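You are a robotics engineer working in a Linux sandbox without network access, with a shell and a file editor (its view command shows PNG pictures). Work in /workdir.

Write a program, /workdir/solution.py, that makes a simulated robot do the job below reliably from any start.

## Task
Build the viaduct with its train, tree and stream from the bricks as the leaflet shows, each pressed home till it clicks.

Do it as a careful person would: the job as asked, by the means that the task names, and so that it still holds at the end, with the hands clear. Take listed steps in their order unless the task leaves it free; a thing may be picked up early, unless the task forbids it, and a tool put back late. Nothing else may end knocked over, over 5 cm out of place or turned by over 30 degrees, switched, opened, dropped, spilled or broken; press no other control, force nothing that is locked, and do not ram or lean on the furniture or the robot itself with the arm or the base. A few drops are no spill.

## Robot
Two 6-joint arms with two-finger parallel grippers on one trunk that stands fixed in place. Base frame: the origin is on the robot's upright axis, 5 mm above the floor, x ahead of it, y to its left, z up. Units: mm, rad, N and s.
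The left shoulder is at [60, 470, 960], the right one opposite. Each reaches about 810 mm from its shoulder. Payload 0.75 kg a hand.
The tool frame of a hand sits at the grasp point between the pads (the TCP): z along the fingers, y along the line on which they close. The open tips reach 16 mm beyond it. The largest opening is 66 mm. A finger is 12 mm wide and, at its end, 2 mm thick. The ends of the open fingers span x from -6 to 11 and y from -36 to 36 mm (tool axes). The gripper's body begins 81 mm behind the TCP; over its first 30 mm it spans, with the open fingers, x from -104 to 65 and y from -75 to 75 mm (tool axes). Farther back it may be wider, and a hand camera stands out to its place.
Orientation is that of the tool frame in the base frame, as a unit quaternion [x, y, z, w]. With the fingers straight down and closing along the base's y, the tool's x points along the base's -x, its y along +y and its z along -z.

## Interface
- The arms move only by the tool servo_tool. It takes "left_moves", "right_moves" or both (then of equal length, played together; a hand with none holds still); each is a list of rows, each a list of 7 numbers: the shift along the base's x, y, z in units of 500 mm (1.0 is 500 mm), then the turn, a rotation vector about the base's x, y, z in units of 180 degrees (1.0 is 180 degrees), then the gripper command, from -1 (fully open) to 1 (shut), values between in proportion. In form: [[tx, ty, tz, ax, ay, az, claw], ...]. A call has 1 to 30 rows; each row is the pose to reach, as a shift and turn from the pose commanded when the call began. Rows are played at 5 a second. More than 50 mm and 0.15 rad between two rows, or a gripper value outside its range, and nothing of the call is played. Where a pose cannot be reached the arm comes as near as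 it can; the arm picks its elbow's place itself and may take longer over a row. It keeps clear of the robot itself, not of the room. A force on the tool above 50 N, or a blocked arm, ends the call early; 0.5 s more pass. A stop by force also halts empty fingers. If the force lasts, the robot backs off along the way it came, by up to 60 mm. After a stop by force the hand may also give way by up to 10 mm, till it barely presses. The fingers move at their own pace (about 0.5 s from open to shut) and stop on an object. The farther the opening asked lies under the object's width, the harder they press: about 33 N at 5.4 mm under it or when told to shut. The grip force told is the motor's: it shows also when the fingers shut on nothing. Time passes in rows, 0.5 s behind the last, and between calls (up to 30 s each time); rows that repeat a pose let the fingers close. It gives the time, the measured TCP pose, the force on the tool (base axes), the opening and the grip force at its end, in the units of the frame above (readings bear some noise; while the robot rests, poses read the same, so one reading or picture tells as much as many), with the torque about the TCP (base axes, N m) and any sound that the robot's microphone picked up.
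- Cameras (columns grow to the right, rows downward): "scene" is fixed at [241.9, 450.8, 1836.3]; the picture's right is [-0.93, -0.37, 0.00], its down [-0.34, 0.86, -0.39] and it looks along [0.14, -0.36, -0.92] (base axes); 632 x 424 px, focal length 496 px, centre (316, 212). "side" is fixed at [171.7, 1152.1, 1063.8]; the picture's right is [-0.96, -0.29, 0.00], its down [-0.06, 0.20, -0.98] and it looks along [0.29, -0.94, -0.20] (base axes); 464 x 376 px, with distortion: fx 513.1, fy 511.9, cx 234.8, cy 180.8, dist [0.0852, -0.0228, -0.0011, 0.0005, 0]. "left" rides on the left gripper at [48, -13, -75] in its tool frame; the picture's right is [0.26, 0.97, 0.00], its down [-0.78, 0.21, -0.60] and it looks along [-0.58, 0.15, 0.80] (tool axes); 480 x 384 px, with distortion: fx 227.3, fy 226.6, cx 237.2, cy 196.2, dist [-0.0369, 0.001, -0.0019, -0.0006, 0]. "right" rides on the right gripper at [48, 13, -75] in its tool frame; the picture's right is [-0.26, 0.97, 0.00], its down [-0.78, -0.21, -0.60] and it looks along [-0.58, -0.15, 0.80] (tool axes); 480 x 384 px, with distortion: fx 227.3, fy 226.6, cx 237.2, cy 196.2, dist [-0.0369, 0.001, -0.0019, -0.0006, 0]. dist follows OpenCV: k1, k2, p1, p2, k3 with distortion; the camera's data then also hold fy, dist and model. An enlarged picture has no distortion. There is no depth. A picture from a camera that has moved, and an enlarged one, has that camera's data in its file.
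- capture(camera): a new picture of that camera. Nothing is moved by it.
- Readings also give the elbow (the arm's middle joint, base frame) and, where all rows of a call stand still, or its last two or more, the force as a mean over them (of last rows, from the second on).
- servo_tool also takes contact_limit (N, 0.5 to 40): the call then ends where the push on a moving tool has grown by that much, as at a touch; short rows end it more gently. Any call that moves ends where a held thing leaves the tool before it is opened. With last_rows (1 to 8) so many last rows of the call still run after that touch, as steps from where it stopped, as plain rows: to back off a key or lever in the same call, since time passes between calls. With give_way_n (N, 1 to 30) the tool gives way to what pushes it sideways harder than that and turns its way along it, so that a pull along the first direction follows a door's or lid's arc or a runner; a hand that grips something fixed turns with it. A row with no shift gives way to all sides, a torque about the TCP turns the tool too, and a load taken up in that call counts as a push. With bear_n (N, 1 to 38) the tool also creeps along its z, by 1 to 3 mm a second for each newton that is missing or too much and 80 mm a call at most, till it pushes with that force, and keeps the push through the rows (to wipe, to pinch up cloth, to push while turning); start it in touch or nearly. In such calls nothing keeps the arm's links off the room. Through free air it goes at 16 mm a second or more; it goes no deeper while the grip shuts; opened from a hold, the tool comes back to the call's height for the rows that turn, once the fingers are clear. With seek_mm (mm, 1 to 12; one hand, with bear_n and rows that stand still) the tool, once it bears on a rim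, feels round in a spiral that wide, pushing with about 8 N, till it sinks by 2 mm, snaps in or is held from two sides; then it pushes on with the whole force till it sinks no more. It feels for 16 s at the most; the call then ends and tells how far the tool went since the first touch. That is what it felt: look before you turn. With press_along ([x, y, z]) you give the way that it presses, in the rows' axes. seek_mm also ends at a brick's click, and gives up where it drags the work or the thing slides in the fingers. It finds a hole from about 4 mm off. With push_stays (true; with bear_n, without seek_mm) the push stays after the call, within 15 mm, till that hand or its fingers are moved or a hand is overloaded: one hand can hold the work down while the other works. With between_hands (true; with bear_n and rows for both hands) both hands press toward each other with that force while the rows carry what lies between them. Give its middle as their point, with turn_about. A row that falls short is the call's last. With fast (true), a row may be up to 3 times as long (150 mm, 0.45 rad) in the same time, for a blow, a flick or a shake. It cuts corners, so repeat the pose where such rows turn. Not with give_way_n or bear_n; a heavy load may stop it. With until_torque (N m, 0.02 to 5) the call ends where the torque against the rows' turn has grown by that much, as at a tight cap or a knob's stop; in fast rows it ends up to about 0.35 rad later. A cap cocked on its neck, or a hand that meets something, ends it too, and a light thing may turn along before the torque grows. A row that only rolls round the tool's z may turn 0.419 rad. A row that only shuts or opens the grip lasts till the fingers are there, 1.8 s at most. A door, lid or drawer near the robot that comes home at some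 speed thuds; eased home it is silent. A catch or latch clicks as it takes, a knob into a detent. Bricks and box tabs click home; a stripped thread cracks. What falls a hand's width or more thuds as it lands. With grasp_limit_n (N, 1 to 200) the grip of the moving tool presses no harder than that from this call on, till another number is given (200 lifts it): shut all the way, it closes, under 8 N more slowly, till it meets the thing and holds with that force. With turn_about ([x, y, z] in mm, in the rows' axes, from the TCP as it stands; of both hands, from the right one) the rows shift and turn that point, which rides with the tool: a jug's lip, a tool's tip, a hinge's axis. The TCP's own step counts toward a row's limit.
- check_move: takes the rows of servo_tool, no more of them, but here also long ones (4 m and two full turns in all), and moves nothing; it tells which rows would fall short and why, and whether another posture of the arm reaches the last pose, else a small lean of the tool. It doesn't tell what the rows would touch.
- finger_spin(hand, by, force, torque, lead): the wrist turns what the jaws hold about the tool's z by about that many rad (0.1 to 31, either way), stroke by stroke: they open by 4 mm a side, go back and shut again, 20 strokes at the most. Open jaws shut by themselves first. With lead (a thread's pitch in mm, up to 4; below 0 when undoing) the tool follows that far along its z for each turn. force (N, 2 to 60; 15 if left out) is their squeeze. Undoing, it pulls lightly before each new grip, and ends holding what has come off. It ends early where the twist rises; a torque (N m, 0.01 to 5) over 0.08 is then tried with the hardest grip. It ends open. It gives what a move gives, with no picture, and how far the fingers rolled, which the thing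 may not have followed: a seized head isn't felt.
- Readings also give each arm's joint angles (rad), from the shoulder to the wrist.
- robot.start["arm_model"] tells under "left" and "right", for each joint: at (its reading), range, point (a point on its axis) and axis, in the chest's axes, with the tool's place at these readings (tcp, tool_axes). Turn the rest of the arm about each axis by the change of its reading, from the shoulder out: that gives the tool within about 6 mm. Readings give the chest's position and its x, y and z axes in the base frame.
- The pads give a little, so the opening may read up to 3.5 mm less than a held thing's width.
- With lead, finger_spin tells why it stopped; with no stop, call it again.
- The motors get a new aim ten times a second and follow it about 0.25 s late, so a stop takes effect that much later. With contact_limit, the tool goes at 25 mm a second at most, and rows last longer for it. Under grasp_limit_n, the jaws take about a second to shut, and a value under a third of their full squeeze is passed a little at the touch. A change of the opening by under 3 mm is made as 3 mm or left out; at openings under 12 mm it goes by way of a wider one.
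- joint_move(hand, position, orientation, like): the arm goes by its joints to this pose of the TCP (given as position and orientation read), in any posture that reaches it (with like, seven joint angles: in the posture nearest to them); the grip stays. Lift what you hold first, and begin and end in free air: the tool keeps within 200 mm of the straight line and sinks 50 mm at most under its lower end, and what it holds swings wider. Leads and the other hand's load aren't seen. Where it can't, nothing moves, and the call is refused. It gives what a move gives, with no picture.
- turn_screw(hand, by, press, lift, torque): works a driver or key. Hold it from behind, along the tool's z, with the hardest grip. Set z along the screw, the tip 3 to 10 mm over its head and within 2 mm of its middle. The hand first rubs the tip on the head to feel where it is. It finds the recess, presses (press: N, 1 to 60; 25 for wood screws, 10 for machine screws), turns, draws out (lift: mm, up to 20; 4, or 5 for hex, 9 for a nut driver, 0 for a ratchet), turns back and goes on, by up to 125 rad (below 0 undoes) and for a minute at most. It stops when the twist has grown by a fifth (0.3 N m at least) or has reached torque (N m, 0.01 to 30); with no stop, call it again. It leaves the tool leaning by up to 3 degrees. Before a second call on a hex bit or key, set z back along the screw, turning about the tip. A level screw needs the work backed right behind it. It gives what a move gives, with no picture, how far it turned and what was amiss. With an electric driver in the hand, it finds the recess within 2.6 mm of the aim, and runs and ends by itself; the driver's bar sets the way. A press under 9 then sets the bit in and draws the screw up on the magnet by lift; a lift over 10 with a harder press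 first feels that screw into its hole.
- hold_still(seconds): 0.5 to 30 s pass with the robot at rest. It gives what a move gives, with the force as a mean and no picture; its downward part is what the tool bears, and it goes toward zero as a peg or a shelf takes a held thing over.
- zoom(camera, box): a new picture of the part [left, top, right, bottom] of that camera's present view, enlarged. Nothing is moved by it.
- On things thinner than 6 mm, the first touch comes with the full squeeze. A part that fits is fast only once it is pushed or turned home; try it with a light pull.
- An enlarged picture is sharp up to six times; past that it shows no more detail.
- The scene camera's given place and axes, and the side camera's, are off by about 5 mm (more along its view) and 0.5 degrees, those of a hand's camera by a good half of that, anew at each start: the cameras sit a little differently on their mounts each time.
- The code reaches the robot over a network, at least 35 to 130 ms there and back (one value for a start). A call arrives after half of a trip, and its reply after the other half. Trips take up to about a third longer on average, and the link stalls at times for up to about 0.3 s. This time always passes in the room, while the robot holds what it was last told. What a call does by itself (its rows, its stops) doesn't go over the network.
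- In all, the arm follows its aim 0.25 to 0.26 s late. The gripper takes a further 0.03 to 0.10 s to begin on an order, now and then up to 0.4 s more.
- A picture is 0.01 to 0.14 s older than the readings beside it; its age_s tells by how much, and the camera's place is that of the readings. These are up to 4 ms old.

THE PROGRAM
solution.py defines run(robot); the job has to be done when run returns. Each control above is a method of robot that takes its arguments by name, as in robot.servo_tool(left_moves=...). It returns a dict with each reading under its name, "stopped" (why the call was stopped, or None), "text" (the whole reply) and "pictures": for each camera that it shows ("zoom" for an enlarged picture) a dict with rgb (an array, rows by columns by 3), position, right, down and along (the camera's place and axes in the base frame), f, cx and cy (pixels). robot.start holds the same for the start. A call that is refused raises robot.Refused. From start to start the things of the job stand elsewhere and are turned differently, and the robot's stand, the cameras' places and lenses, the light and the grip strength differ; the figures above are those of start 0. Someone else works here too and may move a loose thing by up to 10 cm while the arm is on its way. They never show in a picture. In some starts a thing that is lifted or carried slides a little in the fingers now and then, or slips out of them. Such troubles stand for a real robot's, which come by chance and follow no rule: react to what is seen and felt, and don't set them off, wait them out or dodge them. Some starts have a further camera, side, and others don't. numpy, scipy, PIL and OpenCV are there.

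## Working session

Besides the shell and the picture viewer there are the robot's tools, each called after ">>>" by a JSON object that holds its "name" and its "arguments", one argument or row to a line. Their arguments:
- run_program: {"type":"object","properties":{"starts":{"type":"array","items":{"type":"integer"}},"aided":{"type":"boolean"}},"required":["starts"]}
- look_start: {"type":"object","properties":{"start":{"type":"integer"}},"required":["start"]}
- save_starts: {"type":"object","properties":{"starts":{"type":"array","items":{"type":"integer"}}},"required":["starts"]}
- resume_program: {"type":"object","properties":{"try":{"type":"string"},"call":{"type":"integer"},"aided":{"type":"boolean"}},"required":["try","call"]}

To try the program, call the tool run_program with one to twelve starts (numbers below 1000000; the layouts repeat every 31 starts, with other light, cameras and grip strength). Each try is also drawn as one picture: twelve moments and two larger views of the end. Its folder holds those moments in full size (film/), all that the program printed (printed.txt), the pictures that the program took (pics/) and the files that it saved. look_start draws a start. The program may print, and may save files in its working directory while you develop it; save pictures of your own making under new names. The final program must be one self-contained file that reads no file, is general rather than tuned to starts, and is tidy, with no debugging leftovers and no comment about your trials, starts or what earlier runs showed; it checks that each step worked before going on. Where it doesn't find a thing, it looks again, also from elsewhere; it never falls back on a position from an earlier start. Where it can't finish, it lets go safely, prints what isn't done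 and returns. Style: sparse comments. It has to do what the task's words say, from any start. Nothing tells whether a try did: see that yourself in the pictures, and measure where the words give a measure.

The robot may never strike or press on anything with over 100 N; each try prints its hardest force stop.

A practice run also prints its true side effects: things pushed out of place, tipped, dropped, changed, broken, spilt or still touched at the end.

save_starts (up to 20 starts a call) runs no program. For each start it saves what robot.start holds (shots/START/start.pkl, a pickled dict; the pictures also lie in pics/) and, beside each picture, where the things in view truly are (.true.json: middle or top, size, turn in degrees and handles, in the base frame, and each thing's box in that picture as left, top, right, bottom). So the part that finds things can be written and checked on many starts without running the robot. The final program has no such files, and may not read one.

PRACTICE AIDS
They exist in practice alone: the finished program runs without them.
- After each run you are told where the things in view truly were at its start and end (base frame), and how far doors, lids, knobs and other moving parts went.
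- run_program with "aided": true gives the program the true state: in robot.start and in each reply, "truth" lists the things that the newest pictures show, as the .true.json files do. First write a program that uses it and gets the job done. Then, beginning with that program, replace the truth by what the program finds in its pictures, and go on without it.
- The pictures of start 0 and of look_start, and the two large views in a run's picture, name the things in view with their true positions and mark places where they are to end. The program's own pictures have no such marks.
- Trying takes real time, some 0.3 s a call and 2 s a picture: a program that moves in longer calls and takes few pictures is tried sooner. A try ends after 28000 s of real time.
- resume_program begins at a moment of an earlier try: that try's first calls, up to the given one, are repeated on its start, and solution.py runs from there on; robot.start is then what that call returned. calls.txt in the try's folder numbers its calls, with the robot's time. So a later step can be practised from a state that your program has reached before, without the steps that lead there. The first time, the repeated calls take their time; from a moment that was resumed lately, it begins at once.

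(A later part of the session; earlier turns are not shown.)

```bash
cd /workdir && cat src/a_base.py src/f_plan.py
```

```text
"""Builds the brick viaduct of the leaflet with two arms, guided by the studs that the cameras see.

Lengths are in mm. A piece's frame lies at the middle of its underside, x along its length.
A hand's tip frame has the tool's axes and lies between the ends of the fingers.
"""
from collections import Counter, namedtuple
from contextlib import suppress
from copy import copy

import cv2
import numpy as np
from numpy.linalg import inv
from scipy.optimize import linear_sum_assignment
from scipy.sparse.csgraph import connected_components
from scipy.spatial import cKDTree
from scipy.spatial.transform import Rotation

PITCH, BRICK, PLATE, STUD = 16.0, 19.2, 6.4, 4.0
STUD_RADII = (4.7, 3.1)

Kind = namedtuple("Kind", "columns rows height colour shape")
KINDS = {
    "base plate": Kind(14, 6, PLATE, (90, 160, 80), "box"),
    "beige brick": Kind(2, 2, BRICK, (235, 220, 175), "box"),
    "grey brick": Kind(2, 2, BRICK, (170, 170, 175), "box"),
    "arch": Kind(6, 2, BRICK, (235, 220, 175), "arch"),
    "deck plate": Kind(4, 2, PLATE, (90, 90, 95), "box"),
    "yellow brick": Kind(3, 2, BRICK, (240, 175, 30), "box"),
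    "black brick": Kind(4, 2, BRICK, (50, 45, 45), "box"),
    "red brick": Kind(2, 2, BRICK, (215, 40, 35), "box"),
    "red slope": Kind(2, 2, BRICK, (215, 40, 35), "slope"),
    "white plate": Kind(3, 2, PLATE, (245, 250, 255), "box"),
    "blue plate": Kind(3, 2, PLATE, (70, 100, 195), "box"),
    "brown round brick": Kind(2, 2, BRICK, (115, 75, 50), "round"),
    "lime round brick": Kind(2, 2, BRICK, (195, 225, 90), "round"),
}

# The leaflet's steps. Each piece: its middle in studs from the base plate's front left corner,
# the height of its underside above the plate, and its quarter turns.
DECK = 3 * BRICK + PLATE
LEAFLET = [
    [("beige brick", column, 4, 0, 0) for column in (1, 7, 13)],
    [("grey brick", column, 4, BRICK, 0) for column in (1, 7, 13)],
    [("arch", column, 4, 2 * BRICK, 0) for column in (4, 10)],
    [("deck plate", column, 4, 3 * BRICK, 0) for column in (3, 7, 11)],
    [("yellow brick", 3.5, 4, DECK, 0), ("black brick", 8, 4, DECK, 0)],
    [("red brick", 7, 4, DECK + BRICK, 0), ("red slope", 9, 4, DECK + BRICK, 0)],
    [("white plate", 6.5, 4, DECK + 2 * BRICK, 0)],
    [("blue plate", 4, 1.5, 0, 1), ("brown round brick", 10, 1, 0, 0)],
    [("lime round brick", 10, 1, BRICK, 0)],
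]
STEPS = [entry for step in LEAFLET for entry in step]

WORKSPACE = np.array([[200.0, -560.0], [780.0, 740.0]])
TABLE_GUESS = 740.0
TRUNK_FRONT, TRUNK_TOP = 192.0, 852.0
LEAFLET_GAP, LEAFLET_SLOPE, LEAFLET_HEIGHT = 20.0, 3.0, 330.0

OPEN, PICK_OPENING, RELEASE_OPENING = 66.0, 46.0, 40.0
HOVER = 38.0
WHOLE_VIEW, CLOSE_VIEW, FINGER_VIEW = [0, 0, 480, 384], [80, 0, 400, 256], [100, 60, 380, 284]
GOOD_FIT, FAIR_FIT, POOR_FIT = 0.75, 0.58, 0.4
RELAY_COST = 6.0
BRINK, SHARED = 7.0, 100.0
TIP_IN_TOOL = (3.0, 0.0, 16.0)
STIFFNESS = 230e3
JOINTS = [0, 1, 3, 4, 5, 6]
DEG = np.pi / 180


class Trouble(Exception):
    """A step did not work out."""


# ---------------------------------------------------------------- geometry

def rot(vector):
    return cv2.Rodrigues(np.asarray(vector, float))[0]


def rotvec(R):
    return Rotation.from_matrix(R).as_rotvec()


def pose(R, p=(0, 0, 0)):
    T = np.eye(4)
    T[:3, :3], T[:3, 3] = R, p
    return T


def shift(x=0.0, y=0.0, z=0.0):
    return pose(np.eye(3), (x, y, z))


def flat(x, y, z, yaw):
    return pose(rot((0, 0, yaw)), (x, y, z))


def twist(six):
    return pose(rot(six[3:]), six[:3])


def untwist(T):
    return np.r_[T[:3, 3], rotvec(T[:3, :3])]


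def carry(T, points):
    return points @ T[:3, :3].T + T[:3, 3]


def yaw_of(T):
    return np.arctan2(T[1, 0], T[0, 0])


def norm(vectors):
    return np.linalg.norm(vectors, axis=-1)


def grid(*axes):
    return np.stack(np.meshgrid(*axes, indexing="ij"), -1).reshape(-1, len(axes)).astype(float)


def toward(eye, points, z):
    """Where the lines of sight through the points are at height z."""
    return eye + (points - eye) * (z - eye[2]) / (points[..., 2:] - eye[2])


def along(a, b, spacing=2.0, margin=1.5):
    """Points on the segment a-b, and its direction at each."""
    a, b = np.array(a, float), np.array(b, float)
    length = norm(b - a)
    steps = np.linspace(margin, length - margin, max(2, int(length / spacing)))
    direction = np.tile((b - a) / length, (len(steps), 1))
    return a + steps[:, None] * direction, direction


class Piece:
    def __init__(self, name, T):
        self.name, self.T, self.kind, self.seat = name, T, KINDS[name], np.eye(4)
        columns, rows, self.height = self.kind[:3]
        self.half = np.array([columns, rows]) * PITCH / 2 - 0.2
        self.top, self.colour = self.height + STUD, np.log(np.array(self.kind.colour) + 15.0)
        self.studs = grid((np.arange(columns) - (columns - 1) / 2) * PITCH,
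                          (np.arange(rows) - (rows - 1) / 2) * PITCH, [self.top])
        self.turns = (0, 1, 2, 3) if columns == rows else (0, 2)
        if self.kind.shape == "slope":
            self.studs, self.turns = self.studs[:2], (0,)

    def profile(self):
        a, h = self.half[0], self.height
        front = [(a, h / 4), (0, h)] if self.kind.shape == "slope" else [(a, h)]
        return np.array([(-a, 0), (a, 0), *front, (-a, h)])

    def solids(self):
        """Sets of points whose hulls make up the body and the studs."""
        (a, b), h = self.half, self.height
        circle = np.array([(np.cos(angle), np.sin(angle), z) for angle in np.arange(0, 360, 20) * DEG for z in (0, 1)])
        profiles = [self.profile()]
        if self.kind.shape == "arch":
            leg = np.array([(a, 0), (a - PITCH, 0), (a - 2 * PITCH, h), (a, h)])
            profiles = [leg, leg * (-1, 1), grid((-a, a), (0.7 * h, h))]
        body = [np.array([(x, y, z) for x, z in profile for y in (-b, b)]) for profile in profiles]
        if self.kind.shape == "round":
            body = [circle * (a, b, h)]
        return body + [stud + circle * (STUD_RADII[0], STUD_RADII[0], -STUD) for stud in self.studs]

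    def edges(self, eye):
        """Points and directions of the body's edges that face an eye (in the piece's frame)."""
        (a, b), h = self.half, self.height
        if self.kind.shape == "round":
            angle = np.arange(0, 360, 6) * DEG
            angle = angle[np.abs(np.sin(2 * angle)) < 0.7]
            out = np.c_[np.cos(angle), np.sin(angle), 0 * angle]
            ahead, facing = out[:, [1, 0, 2]] * (-1, 1, 0), out @ eye > a + 2
            near = h * (eye[2] > 0)
            return np.r_[out * a + (0, 0, near), out[facing] * a + (0, 0, h - near)], np.r_[ahead, ahead[facing]]
        corners = self.profile()
        ahead = np.roll(corners, -1, 0) - corners
        facing = ((eye[[0, 2]] - corners) * ahead[:, ::-1] * (1, -1)).sum(1) > 0
        lines = []
        for i, ((x, z), (dx, dz)) in enumerate(zip(corners, ahead)):
            if facing[i] or facing[i - 1]:
                lines.append(along((x, -b, z), (x, b, z)))
            for y in (-b, b):
                side_seen = eye[1] * np.sign(y) > b + 8 and (i or self.kind.shape != "arch")
                if facing[i] or side_seen:
                    lines.append(along((x, y, z), (x + dx, y, z + dz)))
        return tuple(np.vstack(part) for part in zip(*lines))

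    def hides(self, eye, points, margin=1.0):
        """Which of the points the piece hides from the eye."""
        to_own = inv(self.T)
        return blocked(carry(to_own, eye), carry(to_own, points),
                       np.r_[-self.half - margin, 0.5], np.r_[self.half + margin, self.height + 1])

    def distance(self, points):
        local = carry(inv(self.T), points)
        outside = np.abs(local - (0, 0, self.top / 2)) - np.r_[self.half, self.top / 2]
        return norm(np.maximum(outside, 0)) + np.minimum(outside.max(-1), 0)


class Fallen(Piece):
    """A piece that is turned over by a rotation vector, taken as the upright box that it fills."""

    def __init__(self, name, T, turn):
        super().__init__(name, T)
        self.itself, points = Piece(name, None), np.vstack(self.solids()) @ rot(turn).T
        low, size = points.min(0), np.ptp(points, axis=0)
        self.inner = pose(rot(turn), -low - size * (0.5, 0.5, 0))
        self.half, self.height, self.top = size[:2] / 2, size[2], size[2]


def blocked(eye, points, low, high):
    """Whether the lines from the eye to the points pass through a box."""
    ray = points - eye + 1e-9
    a, b = (low - eye) / ray, (high - eye) / ray
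    enter, leave = np.minimum(a, b).max(-1), np.maximum(a, b).min(-1)
    return (enter < leave) & (enter < 1) & (leave > 0)


# ---------------------------------------------------------------- planning

Move = namedtuple("Move", "cost purpose hand piece grasp end")


def hand_points(opening, lowest=0):
    """Points on the fingers, gripper, camera and wrist in the tip frame."""
    fingers = [grid((-5.5 - 0.36 * back, 0, 5.5 + 0.2 * back), np.array([-1, 1]) * (opening / 2 + 2 + 0.48 * back), [-back])
               for back in (0, 9, 18, 30, 48, 72) if back >= lowest]
    return np.vstack(fingers + [grid(np.linspace(-107, 62, 7), np.linspace(-75, 75, 6), [-97]),
                                grid((35, 70), (-28, 0, 28), [-80]), grid((-115, 62), (-60, 60), [-170]),
                                grid((-50, 50), (-50, 50), [-230])])


def piece_points(piece, margin=0.0):
    a, b = piece.half + margin
    return grid(np.linspace(-a, a, int(a / 10) + 2), np.linspace(-b, b, int(b / 10) + 2), [0])


def grasps(piece, leans, at=0.0):
    """Tip poses, in the piece's frame, that hold it across its width."""
    count = 8 if piece.kind.shape == "round" else len(piece.turns) + (piece.kind.shape == "slope")
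    height = 9.0 if piece.height == BRICK else 1.3
    return np.array([grip(2 * np.pi * k / count, lean * DEG, (at, 0, height + 4.5 * abs(np.sin(lean * DEG))))
                     for k in range(count) for lean in leans])


class Relief:
    """The heights of what stands on and round the table, widened by a narrow and by a wide margin."""

    LOW, CELL, SHAPE = np.array([-200, -900]), 2.0, (900, 600)

    def __init__(self, pieces, table, back, setbacks):
        self.setbacks = setbacks
        y, x = np.mgrid[:self.SHAPE[0], :self.SHAPE[1]] * self.CELL + self.LOW[::-1, None, None]
        self.maps = []
        for margin in (4, 14):
            leaflet = np.clip((back[0] * x + back[1] * y - back[2] + margin) * LEAFLET_SLOPE, 0, LEAFLET_HEIGHT)
            heights = np.where(x < TRUNK_FRONT + margin, TRUNK_TOP + margin, table + leaflet).astype(np.float32)
            for piece in sorted(pieces, key=lambda p: p.T[2, 3] + p.top):
                corners = carry(piece.T, piece_points(piece, margin))[:, :2]
                cells = cv2.convexHull(((corners - self.LOW) / self.CELL).round().astype(np.int32))
                cv2.fillConvexPoly(heights, cells, piece.T[2, 3] + piece.top + margin / 2)
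            self.maps.append(heights)

    def gap(self, poses, points, wide=False):
        """How far the lowest of the points is above the relief, at each pose."""
        x, y, z = np.moveaxis(poses[..., :3, :3] @ points.T + poses[..., :3, 3:], -2, 0)
        i = np.clip((x - self.LOW[0]) / self.CELL + 0.5, 0, self.SHAPE[1] - 1).astype(int)
        j = np.clip((y - self.LOW[1]) / self.CELL + 0.5, 0, self.SHAPE[0] - 1).astype(int)
        return (z - self.maps[wide][j, i]).min(-1)

    def strain(self, hand, tips, points, least_room=0.04):
        """How awkward the tip poses are for a hand; infinite where it cannot take them."""
        q = hand.angles(np.stack([tips, shift(z=HOVER) @ tips]))
        room = np.minimum(hand.arm.room(q), 1.8 - np.abs(q[..., 3])).min(0)
        cost, able = np.full(room.shape, np.inf), room > least_room
        tips, lean = tips[able], np.arccos(np.clip(-tips[able][:, 2, 2], -1, 1))
        cost[able] = ((lean / (20 * DEG)) ** 2 + (2 * least_room / room[able]) ** 2
                      + np.clip(-self.gap(tips, points, True) / 10, 0, 2)
                      + np.where(self.gap(tips, points) < 0, np.inf, 0)
                      + sum(2 * np.exp(-(((tips - T) / (0.5, 0.5, 0.5, 12)) ** 2).sum((1, 2))) for T in self.setbacks))
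        return cost


class Planner:
    """Chooses hands, grasps and resting places that bring a piece to its place in the model."""

    def __init__(self, site, hands, piece, target, daring=0.0):
        self.site, self.hands, self.piece, self.target, self.daring = site, hands, piece, target, daring
        self.relief, self.open = site.relief([piece], daring), hand_points(PICK_OPENING)
        self.turns = np.array([flat(0, 0, 0, k * np.pi / 2) for k in piece.turns])

    def ways_to_place(self):
        """Each hand and grasp that can set the piece in place with enough of the model in sight, with its cost."""
        site = self.site
        studs, raised = carry(site.base.T, open_studs(site.model)), Piece(self.piece.name, shift(z=25) @ self.target.T)
        options = grasps(self.piece, (-22, -12, 0, 10, 20, 28, 35), site.joints(self.target)[:, 0].mean())
        for hand in self.hands:
            costs = self.relief.strain(hand, self.target.T @ options, hand_points(RELEASE_OPENING, lowest=9), 0.1)
            for cost, grasp in zip(costs[costs < np.inf], options[costs < np.inf]):
                seen = min(in_sight(hand.lens, held.T @ grasp @ hand.mount, studs, site.model + [held], margin).sum()
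                           for held, margin in ((self.target, 3), (raised, 1)))
                for turn in self.turns if seen > 3 else ():
                    yield Move(1.5 * cost + (8 / seen) ** 2, "place", hand, self.piece, turn @ grasp,
                               self.target.T @ inv(turn))

    def ways_to_lift(self, T, options=None):
        if options is None:
            options = grasps(self.piece, (-25, -12, 0, 12, 24, 34, 42), self.piece.studs[:, 0].mean() / 2)
        for hand in self.hands:
            costs = self.relief.strain(hand, T @ options, self.open)
            for cost, grasp in zip(costs[costs < np.inf], options[costs < np.inf]):
                yield Move(cost, "relay", hand, self.piece, grasp, None)

    def direct(self):
        moves = [way._replace(cost=way.cost + self.relief.strain(way.hand, (self.piece.T @ way.grasp)[None], self.open)[0])
                 for way in self.ways_to_place()]
        return cheapest(moves)

    def free_spots(self, piece):
        turns = np.array([flat(0, 0, 0, yaw * DEG) for yaw in range(0, 360, 30)])
        spots = (np.array([shift(*spot) for spot in self.site.spots])[:, None] @ turns).reshape(-1, 4, 4)
        corners = piece_points(piece) @ spots[:, :2, :3].transpose(0, 2, 1) + spots[:, None, :2, 3]
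        spots = spots[self.site.margin(corners).min(1) > 0]
        return spots[self.relief.gap(spots, piece_points(piece), True) > -1]

    def to_free_spot(self, onward):
        return self.to_spot(self.free_spots(self.piece), list(self.ways_to_lift(self.piece.T)), onward)

    def to_spot(self, spots, lifts, onward):
        """The best move to one of the spots, given the cost of going on from there."""
        if not (len(spots) and lifts):
            return None
        costs = self.costs_at(spots, lifts) / 2 + onward(spots) + norm((spots - self.piece.T)[:, :3, 3]) / 1000
        lift, spot = np.unravel_index(costs.argmin(), costs.shape)
        return cheapest([lifts[lift]._replace(cost=costs.min() + RELAY_COST, end=spots[spot])])

    def costs_at(self, spots, ways):
        return np.array([way.cost + self.relief.strain(way.hand, spots @ way.grasp, self.open) for way in ways])

    def relay(self):
        """A move to a spot from which the piece can be set in place."""
        return self.to_free_spot(lambda spots: self.costs_at(spots, self.ways_to_place()).min(0, initial=np.inf))

    def shelve(self):
        """A move away from the mat's edge and from where the hands pass pieces to each other."""
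        return self.to_free_spot(lambda spots: np.where(np.abs(spots[:, 1, 3]) < SHARED + 15, np.inf,
                                                        100 / self.site.margin(spots[:, :2, 3])))

    def ways_to_roll(self):
        """Moves that lay a fallen piece on a free spot, rolled about the line between the fingers."""
        piece = self.piece
        for heading, angle in grid(range(0, 360, 90), (-102, -75, -30, 30, 75, 102)) * DEG:
            axis = grip(heading, 0)[:3, 1]
            after = Fallen(piece.name, None, rotvec(rot(-angle * axis) @ piece.inner[:3, :3]))
            if np.abs(axis[:2]) @ piece.half > PITCH + 1 or after.inner[2, 2] < piece.inner[2, 2] - 0.01:
                continue
            on_long_side = abs(after.inner[2, 1]) > 0.7 and piece.kind.columns > 2
            rolls_left = 1 - after.inner[2, 2] + 1.5 * on_long_side
            aside = np.r_[np.abs(axis[1::-1]) * np.maximum(piece.half - PITCH, 0), 0]
            options = np.array([grip(heading, lean * DEG - angle / 2, part * aside + (0, 0, piece.height / 2))
                                for lean, part in grid((-15, -8, 0, 6, 13), (-1, 0, 1) if aside.any() else [0])])
            lifts = list(self.ways_to_lift(piece.T, options))
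            spots = self.free_spots(Piece("arch", None))[::5] @ after.inner @ inv(piece.inner)
            yield self.to_spot(spots, lifts, lambda at: 20 * rolls_left + 100 / self.site.margin(at[:, :2, 3]))

    def drag(self):
        """A pull that brings the piece to where it can be grasped."""
        piece = self.piece
        if cheapest(self.ways_to_lift(piece.T)):
            return None
        level = flat(*piece.T[:2, 3], self.site.table, yaw_of(piece.T))
        ends = [(pull, cheapest(self.ways_to_lift(pull @ level))) for pull in pulls(15, range(30, 151, 15))
                if self.site.margin((pull @ level)[:2, 3]) > 22]
        return self.pull([piece], piece.studs.mean(0)[:2] + (piece.kind.columns % 2 * PITCH / 2, 0), ends)

    def pull(self, body, spot, ends):
        """The best pull with the fingertips between the studs at a spot; ends are shifts with the move that follows."""
        piece, moves, rest = self.piece, [], self.site.relief(body, self.daring)
        top = carry(piece.T, np.r_[spot, piece.height + STUD / 2])
        touches = np.array([grip(heading * DEG, lean * DEG, top + (0, 0, 5 * np.sin(lean * DEG)))
                            for heading, lean in grid(range(0, 360, 15), range(0, 51, 5))])
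        for hand in self.hands:
            first = self.relief.strain(hand, touches, hand_points(0))
            best = first.argsort()[:6]
            for pull, following in (end for end in ends if end[1]):
                path = np.linspace(np.eye(4), pull, 10)
                costs = np.maximum(first[best], rest.strain(hand, path[:, None] @ touches[best], hand_points(0)).max(0))
                bumps = np.mean(rest.gap(path[1:] @ piece.T, piece_points(piece)) < -1)
                moves.append(Move(following.cost + norm(pull[:3, 3]) / 50 + 20 * bumps + costs.min(), "drag", hand,
                                  piece, inv(piece.T) @ touches[best[costs.argmin()]], pull @ piece.T))
        return cheapest(moves)


def pulls(step, lengths):
    return [shift(length * np.cos(way * DEG), length * np.sin(way * DEG))
            for way, length in grid(range(0, 360, step), lengths)]


def cheapest(moves):
    return min((move for move in moves if move and move.cost < np.inf), key=lambda move: move.cost, default=None)


def next_moves(site, hands):
    """Moves toward setting the next piece in place, in order of preference; None where there is no such move."""
    def plan(piece, daring=0.0):
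        return Planner(site, hands, piece, site.target(*site.to_do[0]), daring)

    def carrying(daring=0.0):
        move = cheapest(plan(piece, daring).direct() for piece in wanted)
        if not move or move.cost > RELAY_COST:
            move = cheapest([move] + [plan(piece, daring).relay() for piece in wanted])
        return move

    def with_model_shifted(pull):
        start = site.base.T
        site.move_model(pull @ start)
        move = site.margin(carry(site.base.T, site.base.studs)).min() > 0 and carrying()
        astray = norm((site.base.T - site.home)[:2, 3])
        site.move_model(start)
        return pull, move and move._replace(cost=move.cost + (astray / 20) ** 2)

    upright = [piece for piece in site.loose if piece not in site.fallen()]
    wanted = [piece for piece in upright if piece.name == site.to_do[0][0]]
    yield cheapest(move for piece in site.fallen() for move in plan(piece, 12).ways_to_roll())
    yield cheapest(plan(piece).shelve() for piece in upright if site.margin(piece.T[:2, 3]) < BRINK)
    if not wanted:
        return
    for daring in (0, 12, 25):
        if site.margin(site.target(*site.to_do[0]).T[:2, 3]) > BRINK:
            yield carrying(daring)
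        yield cheapest(plan(piece, daring).drag() for piece in wanted)
    yield plan(site.base).pull(site.model, (0, -2 * PITCH), [with_model_shifted(pull) for pull in pulls(30, (20, 40, 80))])
    for piece in sorted(upright, key=lambda piece: np.abs(piece.T[:2, 3]).sum()):
        if piece not in wanted and abs(piece.T[1, 3]) < SHARED:
            yield plan(piece).shelve()
```

```bash
cd /workdir && cat src/g_build.py
```

```text
# ---------------------------------------------------------------- building

class Builder:
    def __init__(self, robot):
        self.robot, self.site = robot, Site(TABLE_GUESS)
        self.hands = [Hand(robot, side) for side in ("left", "right")]
        self.placer, self.confirmed = None, False

    def prepare(self):
        site = self.site
        for hand in self.hands:
            hand.take_command()
            hand.swing(hand.angles(hand.berth))
            hand.parked = True
        site.survey(self.robot)
        for hand in reversed(self.hands):
            self.find_bearings(hand)
        self.search()
        site.base.T = min((site.base.T @ flat(0, 0, 0, turn) for turn in (0, np.pi)), key=self.effort)

    def look_at(self, hand, spot, turn=0.0, height=170):
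        self.call_up(hand)
        x, y = outward = spot - hand.arm.shoulder[:2]
        at = hand.arm.shoulder[:2] + outward * min(norm(outward) - 40, 540) / norm(outward)
        self.travel(hand, grip(np.arctan2(-y, -x) + turn, 0, (*at, self.site.table + height)), OPEN)

    def find_bearings(self, hand):
        """Lets a hand's camera find the fingers, and its own place over the pieces."""
        places = sorted((piece.T[:2, 3] for piece in self.site.loose), key=lambda at: norm(at - hand.arm.shoulder[:2]))
        for turn, height, share in ((0, 170, 0.94), (0.7, 140, 0.94), (-0.7, 140, 0.9), (0, 110, 0.85), (0.3, 150, 0.6)):
            self.look_at(hand, np.mean(places[:4], 0), turn, height)
            views = [hand.picture(box) for box in (FINGER_VIEW, WHOLE_VIEW, CLOSE_VIEW)]
            with suppress(Trouble):
                hand.mount = locate_fingers(views[0], hand.mount, hand.opening, share)
                return sight_all(hand, views, self.site)
        raise Trouble(f"the {hand.side} camera does not find its bearings")

    def search(self):
        """Looks with the hands' cameras for the pieces whose studs the scene camera has not found."""
        site = self.site
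        for piece in site.fallen():
            self.look_over(piece.T[:2, 3])
        for third in np.array_split(site.spots[site.spots[:, 1].argsort(), :2], 3):
            for part in np.array_split(third[third[:, 0].argsort()], 2):
                if site.missing():
                    self.look_over(part.mean(0))

    def look_over(self, spot):
        hand, z = min(self.hands, key=lambda each: norm(spot - each.arm.shoulder[:2])), self.site.table + BRICK
        self.look_at(hand, spot)
        overview = hand.picture(WHOLE_VIEW)
        views = [hand.picture(box) for box in tiles(overview, z)]
        self.site.find_upright(overview, views, *gather_rings(views, z))

    def effort(self, T):
        """How hard the model is to build on the base plate taken this way round."""
        site, total = copy(self.site), 0
        site.base = Piece(site.base.name, T)
        site.model, site.loose = [site.base], []
        for entry in site.to_do:
            target = site.target(*entry)
            way = cheapest(Planner(site, self.hands, target, target).ways_to_place())
            total += way.cost ** 2 if way else 1000
            site.model.append(target)
        return total

    def build(self):
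        for _ in range(len(STEPS) + 12):
            name = self.site.to_do[0][0]
            self.persist(self.bring, f"setting the {name} in place")
            self.persist(self.press_home, f"pressing the {name} home")
            if not self.site.to_do:
                return
        raise Trouble("too many pieces would not go home")

    def persist(self, action, what):
        troubled = False
        for _ in range(16):
            try:
                if troubled:
                    self.recover()
                if action():
                    return
                troubled = False
            except Trouble as trouble:
                print(f"While {what}: {trouble}. Looking again.")
                troubled = True
        raise Trouble(f"{what} failed")

    def bring(self):
        """Brings the next piece one move nearer to its place; tells whether it is there."""
        move = next(filter(None, next_moves(self.site, self.hands)), None)
        if not move:
            raise Trouble("none is seen within reach")
        try:
            return self.approach(move) and self.perform(move)
        except Trouble:
            self.site.setbacks.append((move.end if move.hand.held else move.piece.T) @ move.grasp)
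            raise

    def perform(self, move):
        if move.purpose == "drag":
            self.drag(move)
        else:
            self.lift(move)
            if move.purpose == "place":
                self.place(move)
            else:
                self.set_down(move.hand, move.end)
        if move.piece is self.site.base or isinstance(move.piece, Fallen):
            self.recover()
        return move.purpose == "place"

    def recover(self):
        self.clear_hands()
        self.site.survey(self.robot)
        self.confirmed = True
        self.search()

    def clear_hands(self):
        for hand in self.hands:
            if not hand.parked:
                hand.slide(shift(z=HOVER) @ hand.tip())
                hand.take_command()
                if hand.held and hand.opening > 4:
                    self.set_down(hand, hand.refuge)
                hand.held = None
                self.park(hand)

    def park(self, hand):
        if not hand.parked:
            self.travel(hand, hand.berth, OPEN)
            hand.parked = True

    def call_up(self, hand):
        for other in self.hands:
            if other is not hand:
                self.park(other)

    def travel(self, hand, goal, opening):
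        """Goes by the lowest free way to the goal, or to the lowest free place above it."""
        relief, points = self.site.relief(without=[hand.held]), hand_points(max(opening, hand.opening))
        if hand.held:
            points = np.r_[points, carry(hand.hold, piece_points(hand.held))]
        raised = np.array([shift(z=z) for z in range(0, 300, 5)]) @ goal
        start, goal = hand.tip(), raised[(relief.gap(raised, points, True) > 0).argmax()]
        for level in np.arange(min(start[2, 3], goal[2, 3]), 1100, 15):
            up, over = (shift(z=max(0, level - T[2, 3])) @ T for T in (start, goal))
            way = np.linspace(hand.angles(up), hand.angles(over), 40)
            if relief.gap(np.array([hand.tip(q) for q in way]), points, True).min() > 6:
                break
        hand.asked = opening
        stops = hand.line(start, up) + [way[-1]] + hand.line(over, goal)
        hand.swing(*stops)

    def approach(self, move):
        """Brings the fingers just above a piece by the hand's camera; tells whether the move still suits it."""
        hand, piece = move.hand, move.piece
        self.call_up(hand)
        body = self.site.model if piece is self.site.base else [piece]
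        others = [other for other in self.site.model + self.site.loose if other not in body]
        self.travel(hand, shift(z=HOVER) @ piece.T @ move.grasp, PICK_OPENING)
        if isinstance(piece, Fallen):
            return True
        last_in_view = shift(z=34 / max(-move.grasp[2, 0], 0.2)) @ piece.T @ move.grasp
        if hand.tip()[2, 3] > last_in_view[2, 3]:
            hand.slide(last_in_view)
        for _ in range(3):
            before = piece.T
            sight(hand, hand.picture(CLOSE_VIEW), body, others, leap=int(piece is not self.site.base))
            above = shift(z=piece.top + 8 - move.grasp[2, 3]) @ piece.T @ move.grasp
            if norm((piece.T - before)[:2, 3]) > 6 or hand.arm.room(hand.angles(piece.T @ move.grasp)) < 0.02:
                return False
            if norm((hand.tip() - above)[:2, 3]) < 6:
                break
            hand.slide(above)
        return True

    def lift(self, move):
        hand, piece = move.hand, move.piece
        hand.reach(piece.T @ move.grasp, 2.5 if piece.height == BRICK else 1.2)
        hand.open_to(0)
        if not (4 if isinstance(piece, Fallen) else 27) < hand.opening < 34:
            hand.open_to(PICK_OPENING)
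            raise Trouble("the fingers did not get hold of it")
        x, _, z, _, lean, _ = untwist(inv(hand.tip()) @ piece.T @ move.grasp)
        hand.held, hand.hold = piece, twist((x, 0, z, 0, lean, 0)) @ inv(move.grasp)
        hand.holds, hand.refuge = [hand.hold], piece.T if move.purpose == "place" else move.end
        hand.slide(shift(z=HOVER) @ hand.tip())

    def set_down(self, hand, T):
        self.travel(hand, shift(z=10) @ T @ inv(hand.hold), 0)
        hand.slide(shift(z=-0.5) @ T @ inv(hand.hold))
        self.let_go(hand, T, PICK_OPENING)

    def cramped(self, tip):
        """Whether fingers at this pose have the base plate's studs close beside them, where they would wedge."""
        return self.site.base.distance(tip[:3, 3]) < 6 and tip[2, 3] > self.site.table + PLATE

    def let_go(self, hand, T, opening):
        hand.held.T, hand.held, place = T, None, hand.tip()
        if self.cramped(place):
            hand.open_to(hand.opening + 3.2)
            hand.slide(shift(z=9) @ place)
        hand.open_to(opening)
        hand.slide(shift(z=HOVER) @ place)

    def drag(self, move):
        hand, piece = move.hand, move.piece
        start, end, hand.asked = piece.T @ move.grasp, move.end @ move.grasp, 0
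        hand.reach(shift(z=9) @ start, 3)
        path = [shift(z=z) @ start for z in (5, 2.5, 1, 0)] + list(np.linspace(start, end, 12))
        hand.follow(hand.q, [hand.angles(T) + min(k, 4) * hand.give() for k, T in enumerate(path)])
        piece.T = hand.tip() @ inv(move.grasp)
        piece.T = flat(*piece.T[:2, 3], self.site.table, yaw_of(move.end))
        self.site.move_model(self.site.base.T)
        hand.slide(shift(z=HOVER) @ hand.tip())

    def sight_model(self, hand, view, body, others, leap=0):
        """The model's pose in the camera. Its studs all look alike, so a large shift calls for a new survey."""
        before, confirmed, self.confirmed = self.site.base.T, self.confirmed, False
        M, spot = sight(hand, view, body, others, 0 if confirmed else leap), hand.tip()[:3, 3]
        if norm(carry(self.site.base.T @ inv(before), spot) - spot) > 5.3 and not confirmed:
            raise Trouble("the model has moved")
        return M

    def offset(self, hand, seat, leap=0):
        """The pose of the held piece relative to its place in the model, from one picture."""
        if hand.opening < 20:
            raise Trouble("it slipped out of the fingers")
        view = hand.picture(CLOSE_VIEW)
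        hold, quality = measure_hold(hand, view)
        if quality < POOR_FIT:
            raise Trouble("it lies askew in the fingers")
        hand.note_hold(hold)
        hand.held.T = hand.tip() @ hold
        return inv(hand.mount @ self.sight_model(hand, view, self.site.model, self.site.loose, leap) @ seat) @ hold

    def place(self, move):
        site, hand, piece = self.site, move.hand, move.piece
        seat, target = inv(site.base.T) @ move.end, Piece(piece.name, move.end)
        aside = site.free_side(target)

        def aim(height, away):
            return site.base.T @ seat @ shift(*aside * away, height) @ inv(hand.hold)

        self.travel(hand, aim(25, 6), 0)
        height = self.offset(hand, seat, leap=1)[2, 3]
        while height > 30:
            hand.slide(aim(height - 15, 6))
            height = min(self.offset(hand, seat)[2, 3], height - 15)
        hand.slide(aim(10, 5))
        self.offset(hand, seat)
        hand.clicks, joints = 0, site.joints(Piece(piece.name, site.base.T @ seat))
        try:
            self.peck(hand, seat, aim, joints)
        except Trouble:
            # A piece that may have sunk onto its studs is left there, or it would take the model up with it.
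            wide, _, height = misses(inv(site.base.T @ seat) @ hand.tip() @ hand.hold, joints)
            if hand.clicks < 1 and (height > STUD + 1 or wide > 2.5 and height > STUD - 1) or hand.opening < 20:
                raise
        site.add(piece, site.base.T @ seat)
        self.placer = hand
        self.let_go(hand, piece.T, RELEASE_OPENING)

    def peck(self, hand, seat, aim, joints):
        """Dabs the held piece on its studs until it sinks onto them, and presses it down."""
        def pressed_in():
            for force in (min(12 + 1.7 * len(joints), 24), 30):
                hand.press(force)
                proud = 0 if hand.clicks > 0 else misses(self.offset(hand, seat), joints)[1]
                if not 2.4 < proud < STUD - 0.4:
                    break
            return proud < 3

        goal, unloaded, start = (7.5, 2), hand.force[2], self.site.base.T @ seat
        for count in range(40):
            hand.dab(aim(*goal))
            load = max(hand.force[2] - unloaded - 1, 0)
            wide, highest, height = misses(self.offset(hand, seat), joints)
            if height > 15 or load > (12 if height > 8 else 25):
                raise Trouble("something is in the way")
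            resting = height < STUD + 0.7 or height < STUD + 2 and load > 3
            if highest < STUD - 0.25 and wide < 2 or resting and wide < 0.45 + 0.02 * count:
                if self.cramped(aim(STUD, 0)) or pressed_in():
                    return
            elif wide > 9 or norm((self.site.base.T @ seat - start)[:3, 3]) > 20:
                break
            else:
                hand.correct(aim(goal[0] + resting * load / 2, goal[1]))
                if wide < 3 or count > 1:
                    goal = 2.1, 0.2
        raise Trouble("it does not find its studs")

    def seating(self, hand, piece):
        """The pose of the newest piece of the model relative to its place, and how well that fits the picture."""
        view, rest = hand.picture(CLOSE_VIEW), self.site.model[:-1]
        M = self.sight_model(hand, view, rest, self.site.loose + [piece]) @ piece.seat
        piece.T = self.site.base.T @ piece.seat
        changes = [shift(*change) for change in grid((-4, 0, 4), (-4, 0, 4), [STUD])]
        found, quality = search_piece(view, M, piece, spread(0.3, 0.3, 2, 0.03, 0.03, 0.01), changes, rest)
        return inv(M) @ found, quality

    def press_home(self):
        """Presses on the newest piece with the fingertips until it clicks; one that is off its studs is set anew."""
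        site, hand, piece = self.site, self.placer, self.site.model[-1]
        if not hand:
            return True
        if hand.parked:
            self.call_up(hand)
            self.travel(hand, shift(z=HOVER) @ piece.T @ inv(hand.hold), RELEASE_OPENING)
        joints = site.joints(piece)
        x = joints[:, 0]
        ends = [x.mean()] * 2 if np.ptp(x) < 20 else [x.min() + 8, x.max() - 8]
        for at, force in zip([x.mean()] + ends * 3, (18, 24, 24, 30, 30, None)):
            offset, quality = self.seating(hand, piece)
            wide, highest, _ = misses(offset, joints)
            astray = quality < FAIR_FIT or wide > 2.2 and highest > 2.5
            if hand.clicks > 0 and highest < 3 or astray or not force:
                break
            spot = np.array([min(at, piece.studs[:, 0].max() + 5), 0, piece.height + 1])
            self.poke(hand, pose((piece.T @ inv(hand.hold))[:3, :3], carry(piece.T @ offset, spot)), force)
        self.placer = None
        if hand.clicks < 1 and (astray or highest > 2.5):
            site.take_back(flat(*(piece.T @ offset)[:2, 3], piece.T[2, 3] + STUD, yaw_of(piece.T @ offset)))
            if quality < FAIR_FIT:
                raise Trouble("it has come off its studs")
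        return True

    def poke(self, hand, touch, force):
        hand.asked = 0
        hand.reach(shift(z=10) @ touch, 3)
        hand.follow(hand.q, [hand.angles(shift(z=z) @ touch) for z in (5, 2, 0)])
        hand.press(force)
        hand.slide(shift(z=24) @ touch)
        hand.open_to(RELEASE_OPENING)


def misses(offset, joints):
    """How far a piece with this offset from its place is beside its studs, and above them at most and on average."""
    moved = carry(offset, joints) - joints
    return norm(moved[:, :2]).max(), moved[:, 2].max(), moved[:, 2].mean()


def run(robot):
    builder = Builder(robot)
    try:
        builder.prepare()
        builder.build()
    except Trouble as trouble:
        print(f"Not finished: {trouble}. Still to add: {', '.join(entry[0] for entry in builder.site.to_do)}.")
    for _ in range(3):
        with suppress(Trouble):
            builder.clear_hands()
```

```bash
cd /workdir && cat src/d_survey.py
```

```text
# ---------------------------------------------------------------- finding the pieces

class Cluster:
    """Stud tops on one square lattice, as seen from an eye and projected on a level plane."""

    def __init__(self, points, strengths, yaw, eye):
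        self.points, self.strengths, self.yaw, self.eye = points, strengths, yaw, eye
        local = (points - points[norm(points - points.mean(0)).argmin()]) @ rot((0, 0, yaw))[:, :2]
        pitch = np.median(cKDTree(local).query(local, 2)[0][:, 1])
        self.cells = np.round(local / pitch)
        self.cells -= self.cells.min(0)

    def fit(self, z):
        """The frame of the first cell if the studs lie at height z, and their true height by their spacing."""
        seen, cells = toward(self.eye, self.points, z) @ (1, 1j, 0), self.cells @ (PITCH, 1j * PITCH)
        arms = cells - cells.mean()
        factor = (seen * arms.conj()).sum() / (np.abs(arms) ** 2).sum()
        origin = seen.mean() - cells.mean() * factor / abs(factor)
        return flat(origin.real, origin.imag, z, np.angle(factor)), self.eye[2] + (z - self.eye[2]) / abs(factor)

    def placements(self, piece, floor):
        """All poses of a piece standing on the floor that put some of its studs on this lattice."""
        frame = self.fit(floor + piece.top)[0]
        for quarter in range(4):
            turn = flat(0, 0, 0, quarter * np.pi / 2)
            studs = carry(turn, piece.studs)
            slack = np.round(self.cells.max(0) - np.ptp(studs[:, :2], axis=0) / PITCH)
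            for cell in grid(*[np.arange(min(n, 0), max(n, 0) + 1) for n in slack]):
                yield frame @ shift(*(np.r_[cell * PITCH, 0] - studs.min(0))) @ turn

    def agreement(self, piece):
        """Studs found less studs missing or left over."""
        studs = carry(piece.T, piece.studs)
        on_piece = cKDTree(studs).query(toward(self.eye, self.points, studs[0, 2]))[0] < 5
        return np.where(on_piece, 1, -1) @ self.strengths - 0.6 * (len(studs) - on_piece.sum())


def clusters_of(points, strengths, eye, tolerance):
    if len(points) < 2:
        return []
    pairs = cKDTree(points).query_pairs(PITCH * (1 + tolerance), output_type="ndarray")
    links = (points[pairs[:, 1]] - points[pairs[:, 0]]) @ (1, 1j, 0)
    keep = np.abs(links) > PITCH * (1 - tolerance)
    for _ in range(2):
        pairs, links = pairs[keep], links[keep]
        joined = np.zeros((len(points),) * 2, bool)
        joined[tuple(pairs.T)] = True
        count, labels = connected_components(joined, directed=False)
        fourfold, means = np.exp(4j * np.angle(links)), np.zeros(count, complex)
        np.add.at(means, labels[pairs[:, 0]], fourfold * strengths[pairs].prod(1))
        keep = np.abs(np.angle(fourfold * means[labels[pairs[:, 0]]].conj())) < 6 * tolerance
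    return [Cluster(points[labels == k], strengths[labels == k], np.angle(means[k]) / 4, eye)
            for k in np.flatnonzero(means)]


def gather_rings(views, z):
    """The stud tops near height z in pictures from one place, without doubles."""
    points, strengths = [], []
    for view in views:
        corners = view.on_plane(inv(view.T), grid((0, view.size[0]), (0, view.size[1])), z)[:, :2]
        low, high = np.maximum(corners.min(0), WORKSPACE[0]), np.minimum(corners.max(0), WORKSPACE[1])
        found = view.rings(inv(view.T), z, low, np.maximum(high, low + 50), step=0.45, least=0.64)
        points.append(found[0])
        strengths.append(found[1])
    points, strengths = np.vstack(points), np.concatenate(strengths)
    rivals = cKDTree(points).query_ball_point(points, 6)
    best = [k for k, near in enumerate(rivals) if near[strengths[near].argmax()] == k]
    return points[best], strengths[best]


def colour_at(view, points):
    seen = carry(inv(view.T), points)
    shown = seen[view.shows(seen)]
    return np.median(sample(view.log, view.pixels(shown)), 0) if len(shown) else np.zeros(3)


def colour_of(view, piece):
    middle, reach = piece.studs.mean(0) - (0, 0, STUD / 2), np.ptp(piece.studs, axis=0) / 2 + 3
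    return colour_at(view, carry(piece.T, middle + grid(np.linspace(-1, 1, 7), np.linspace(-1, 1, 7), [0]) * reach))


def colour_gap(seen, known, shading=0.3):
    """How unlike two logarithmic colours are, in hue and in lightness."""
    seen, known = np.exp(seen), np.exp(known)
    hue = norm(seen / norm(seen)[..., None] - known / norm(known))
    return np.hypot(hue / 0.07, np.log(norm(seen) / norm(known)) / shading)


def outline_strength(views, piece):
    view = min(views, key=lambda v: np.abs(v.pixels((inv(v.T) @ piece.T)[:3, 3]) / v.size - 0.5).max())
    M = inv(view.T) @ piece.T
    return view.edge_near(*normals_of(view, M, *piece.edges(inv(M)[:3, 3])), 2.0)[1].mean()


def identify(clusters, names, views, overview, tint, site):
    """Gives the names to the clusters that suit them best in studs, height and colour."""
    costs, pieces = np.full((len(names), len(clusters) + len(names)), 7.0), {}
    for name in set(names):
        for k, cluster in enumerate(clusters):
            if 2 * len(cluster.cells) <= len(Piece(name, None).studs):
                continue
            floor = site.floor(cluster.eye, cluster.points.mean(0), Piece(name, None).top)
            options = [Piece(name, T) for T in cluster.placements(Piece(name, None), floor)]
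            piece = max(options, key=cluster.agreement)
            if cluster.agreement(piece) > 0:
                options = [p for p in options if cluster.agreement(p) > cluster.agreement(piece) - 1e-6]
                piece = max(options, key=lambda p: outline_strength(views, p))
            top = floor + piece.top
            leeway = (cluster.eye[2] - top) * (0.004 + 0.012 / np.sqrt(cluster.cells.var(0).sum() * len(cluster.cells)))
            costs[np.array(names) == name, k] = (
                6 * (1 - cluster.agreement(piece) / cluster.strengths.sum()) + 3 / cluster.strengths.sum()
                + colour_gap(colour_of(overview, piece) - tint, piece.colour) + 1.5 * (floor > site.table)
                + min(abs(cluster.fit(top)[1] - top) / (leeway + 2), 3))
            pieces[name, k] = piece
    return [pieces[names[i], k] for i, k in zip(*linear_sum_assignment(costs)) if (names[i], k) in pieces]


def silhouette(view, T, piece):
    mask = np.zeros_like(view.clear)
    for solid in piece.solids():
        pixels = 8 * view.pixels(carry(inv(view.T) @ T, solid))
        cv2.fillConvexPoly(mask, cv2.convexHull(pixels.round().astype(np.int32)), 1, shift=3)
    return mask


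def edge_agreement(view, fallen):
    M, six = inv(view.T) @ fallen.T, np.zeros(6)
    points, directions = fallen.itself.edges(inv(M @ fallen.inner)[:3, 3])
    for reach in (2.5, 1.0):
        marks = edge_marks(view, M @ twist(six), carry(fallen.inner, points), directions @ fallen.inner[:3, :3].T, reach)
        six = fit_pose(view, M, marks, spread(2, 2, 0.01, 0.02, 0.02, 0.05), six, (4, 2))[0]
    return np.exp(-(misfit(view, M @ twist(six), marks) / 0.5) ** 2).sum() / len(points)


def match_fallen(view, likeness, name, spot):
    """The way of lying near a spot that best suits the pixels that look like the piece, and their edges; or None."""
    M, piece, options = inv(view.T), Piece(name, None), []
    middle = carry(M, spot[None])
    pixel, radius = view.pixels(middle)[0], (norm(piece.half) + 1.4 * piece.half[0]) * view.K[0, 0] / middle[0, 2]
    near = cv2.circle(0 * view.clear, pixel.astype(int).tolist(), int(radius), 1, cv2.FILLED)
    spectrum = cv2.dft(np.float32(near * (likeness + 1) - 1))
    turns = [(90, 0, 0), (270, 0, 0), (0, 90, 0), (0, 180, 0), (0, 270, 0), (0, 138, 0)]
    for turn in turns[:5 + (piece.kind.shape == "slope")]:
        fits = []
        for yaw in np.arange(0, 360, 5) * DEG:
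            fallen = Fallen(name, flat(*spot, yaw), np.array(turn) * DEG)
            mask = silhouette(view, fallen.T @ fallen.inner, piece)
            overlap = cv2.idft(cv2.mulSpectrums(spectrum, cv2.dft(mask), 0, conjB=True), flags=cv2.DFT_SCALE)
            _, score, _, step = cv2.minMaxLoc(overlap)
            step = (step + view.size // 2) % view.size - view.size // 2
            fallen.T[:3, 3] = view.on_plane(M, [pixel + step], spot[2])
            if score > 0.25 * mask.sum():
                fits.append((np.log(score), fallen))
        options += sorted(fits, key=lambda fit: -fit[0])[:2]
    return max(options, key=lambda fit: fit[0] + 0.4 * edge_agreement(view, fit[1]), default=(0, None))[1]


def find_mat(view, pieces):
    """The sides of the mat that the pieces lie on, as rows of outward direction and distance; the far side first."""
    middles = np.array([piece.T[:3, 3] for piece in pieces])
    M, steps = inv(view.T), np.arange(-500, 500, 2.0)
    between = (middles[:, None] + middles).reshape(-1, 3) / 2
    difference = view.log - np.median(sample(view.log, view.pixels(carry(M, between))), 0)
    unlike = np.tanh(np.hypot(difference.std(2) / 0.2, difference.mean(2) / 2))
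    options = []
    for angle in np.arange(-30, 30, 0.4) * DEG:
        frame = flat(*middles.mean(0), angle)
        image, local = view.from_above(unlike, M @ frame, 0, (-500, -500), (500, 500), 2.0), carry(inv(frame), middles)
        sides = []
        for axis, sign in ((0, 1), (0, -1), (1, 1), (1, -1)):
            beside = (steps > local[:, 1 - axis].min()) & (steps < local[:, 1 - axis].max())
            profile = np.percentile(image.compress(beside, axis), 35, axis)
            inner, outer = np.roll(profile, 2 * sign), np.roll(profile, -2 * sign)
            beyond = sign * steps - (sign * local[:, axis]).max()
            rise = (outer - inner) * (np.abs(beyond - 50) < 60)
            k = (rise / (inner + 0.5)).argmax()
            rise = np.gradient(profile * sign)[k - 3:k + 4].clip(1e-6) ** 2
            edge = frame[:2, 3] @ frame[:2, axis] + np.average(steps[k - 3:k + 4], weights=rise)
            sides.append(np.r_[sign * frame[:2, axis], sign * edge, rise.sum()])
        options.append(np.array(sides))
    return max(options, key=lambda sides: np.sqrt(sides[:, 3]).sum())[:, :3]


def workspace(step, z):
    return grid(*[np.arange(low, high + 1, step) for low, high in zip(*WORKSPACE)], [z])


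def scene_zoom(robot, box):
    return View(robot.zoom(camera="scene", box=box)["pictures"]["zoom"])


def tiles(overview, z):
    """Parts of a picture that cover the workspace, small enough to show studs when enlarged."""
    spots, eye = workspace(20, z), overview.T[:3, 3]
    spots = carry(inv(overview.T), spots[norm(spots - eye) < 1.65 * (eye[2] - z)])
    spots = spots[overview.shows(spots)]
    zoom = np.clip(1.6 * np.median(spots[:, 2]) / overview.K[0, 0], 1, 6)
    pixels = overview.pixels(spots)
    step = overview.size / zoom - 8
    cells = np.unique((pixels - pixels.min(0)) // step, axis=0)
    return [overview.box(middle, zoom) for middle in pixels.min(0) + (cells + 0.5) * step]


class Site:
    """What is known of the table, the model on its base plate and the loose pieces."""

    def __init__(self, table):
        self.table, self.base = table, Piece("base plate", None)
        self.model, self.loose = [self.base], []
        self.to_do, self.setbacks = STEPS, []
        self.home = self.spots = self.mat = self.ground = None

    def margin(self, points):
        """How far points lie within the mat."""
        return (self.mat[:, 2] - points[..., :2] @ self.mat[:, :2].T).min(-1)

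    def target(self, name, column, row, level, turns):
        x, y = (np.array([column, row]) - np.array(self.base.kind[:2]) / 2) * PITCH
        return Piece(name, self.base.T @ flat(x, y, PLATE + level, turns * np.pi / 2))

    def joints(self, target):
        """Where the underside of a piece takes in studs of the model, in its own frame."""
        studs = np.vstack([carry(inv(target.T) @ piece.T, piece.studs) for piece in self.model])
        return studs[(np.abs(studs - (0, 0, STUD)) < np.r_[target.half, 1]).all(1)] * (1, 1, 0)

    def free_side(self, target):
        """The direction, in a piece's own frame, away from the parts of the model that it must pass closely."""
        away = np.zeros(2)
        for side in np.r_[np.eye(2), -np.eye(2)]:
            beside = carry(target.T, grid(*(side * (target.half + 3))[:, None], np.arange(STUD + 1, 60, 5)))
            away -= side * any(piece.distance(beside).min() < 0 for piece in self.model)
        return away

    def relief(self, without, daring=0.0):
        pieces = [piece for piece in self.model + self.loose if piece not in without]
        return Relief(pieces, self.table, self.mat[0] + (0, 0, LEAFLET_GAP + daring), self.setbacks)

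    def add(self, piece, T):
        piece.T, piece.seat = T, inv(self.base.T) @ T
        self.loose.remove(piece)
        self.model.append(piece)
        self.to_do, self.setbacks = self.to_do[1:], []

    def take_back(self, T):
        self.loose.append(Piece(self.model.pop().name, T))
        self.to_do = STEPS[len(self.model) - 1:]

    def move_model(self, T):
        for piece in self.model:
            piece.T = T @ piece.seat

    def find_model(self, cluster, rings, overview):
        tree, before = cKDTree(rings), self.base.T

        def score(T):
            self.move_model(T)
            studs = carry(T, self.base.studs)
            met = tree.query(studs[in_sight(overview, overview.T, studs, self.model)])[0] < 3
            return met.sum() - 0.5 * (~met).sum() + (0 if before is None else 5 * T[:2, 0] @ before[:2, 0])

        self.move_model(max(cluster.placements(self.base, self.table), key=score))

    def strangers(self, points, eye):
        """Which of the ring centres belong neither to the model's studs nor to a known loose piece."""
        studs, on_table = carry(self.base.T, open_studs(self.model)), toward(eye, points, self.table)
        studs = studs[~np.any([piece.hides(eye, studs, -2) for piece in self.model], 0)]
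        strange = cKDTree(toward(eye, studs, self.table)).query(on_table)[0] > 4
        for piece in self.loose:
            strange &= ~piece.hides(eye, on_table, 6)
        return strange

    def floor(self, eye, point, height):
        """The level of what a piece rests on, if its middle at the given height is seen at this point."""
        floors = [self.table]
        for part in self.model:
            z = part.T[2, 3] + part.top
            if part.distance(toward(eye, point, z + height) - (0, 0, height + 1)) < 0:
                floors.append(z)
        return max(floors)

    def missing(self):
        wanted = Counter(entry[0] for entry in self.to_do)
        return list((wanted - Counter(piece.name for piece in self.loose)).elements())

    def fallen(self):
        return [piece for piece in self.loose if isinstance(piece, Fallen)]

    def find_upright(self, overview, views, points, strengths):
        """Adds the pieces, missing or taken as fallen, whose studs are among these rings; gives the colour cast."""
        fallen, eye = self.fallen(), overview.T[:3, 3]
        self.loose = known = [piece for piece in self.loose if piece not in fallen]
        names, free = self.missing(), self.strangers(points, eye)
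        clusters, tint = clusters_of(points[free], strengths[free], eye, 0.11), np.zeros(3)
        for _ in range(3):
            self.loose = known + identify(clusters, names, views, overview, tint, self)
            shown = [piece for piece in self.loose + [self.base] if overview.shows((inv(overview.T) @ piece.T)[:3, 3])]
            tint = np.median([colour_of(overview, piece) - piece.colour for piece in shown] or [tint], 0)
        self.loose += [piece for piece in fallen if piece.name in self.missing()]
        return tint

    def likeness(self, view, name):
        """For each pixel, from -1 to 1, whether it looks more like a piece than like the ground."""
        image = cv2.GaussianBlur(view.log, (0, 0), 0.8) - colour_at(view, self.spots) + self.ground[0]
        ground = np.min([colour_gap(image, colour, 0.4) for colour in self.ground], 0)
        known = np.max([silhouette(view, piece.T, piece) for piece in self.loose + self.model[1:]] + [0 * view.clear], 0)
        likeness = np.tanh(np.minimum(ground, 4.5) - colour_gap(image, Piece(name, None).colour, 0.8))
        return np.where(cv2.dilate(known, None), -0.2, likeness)

    def find_fallen(self, robot, overview, name):
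        """Looks for a piece by its colour and outline."""
        M, eye, likeness = inv(overview.T), overview.T[:3, 3], np.maximum(self.likeness(overview, name), 0)
        spots = workspace(3, self.table + BRICK / 2)
        spots = spots[self.margin(spots) > -25]
        scale = overview.K[0, 0] / np.median(carry(M, spots)[:, 2])
        blobs = cv2.GaussianBlur(likeness, (0, 0), 8 * scale) - 1.5 * cv2.GaussianBlur(likeness, (0, 0), 40 * scale)
        spot = spots[(sample(blobs, overview.pixels(carry(M, spots))) * np.where(self.margin(spots) > 3, 1, 0.3)).argmax()]
        view, floor = scene_zoom(robot, overview.box(overview.pixels(carry(M, spot)), 5)), self.floor(eye, spot, BRICK / 2)
        spot = toward(eye, spot, floor + BRICK / 2) - (0, 0, BRICK / 2)
        self.loose += filter(None, [match_fallen(view, self.likeness(view, name), name, spot)])

    def survey(self, robot):
        """Finds the model and the loose pieces afresh with the scene camera."""
        overview = View(robot.capture(camera="scene")["pictures"]["scene"])
        eye, z = overview.T[:3, 3], self.table + BRICK
        views = [scene_zoom(robot, box) for box in tiles(overview, z)]
        points, strengths = gather_rings(views, z)
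        plate = max(clusters_of(points, strengths, eye, 0.07), key=lambda c: len(c.cells), default=None)
        if plate is None or len(plate.cells) < 14:
            raise Trouble("the base plate is not in sight")
        if self.home is None:
            self.table = plate.fit(z)[1] - self.base.top
        self.find_model(plate, toward(eye, points, self.table + self.base.top), overview)
        self.loose = []
        tint = self.find_upright(overview, views, points, strengths)
        if self.home is None:
            self.lay_out(overview, tint)
        for name in self.missing():
            self.find_fallen(robot, overview, name)

    def lay_out(self, overview, tint):
        """Notes where the base plate belongs, where pieces may be laid down, and the colours of the ground."""
        self.home, self.mat = self.base.T, find_mat(overview, self.model + self.loose)
        spots = workspace(14, self.table)
        self.spots, rim = spots[self.margin(spots) > 22], spots[np.abs(self.margin(spots) + 8) < 4]
        self.ground = [colour_at(overview, points) - tint for points in (self.spots, rim, carry(self.home, self.base.studs))]
```

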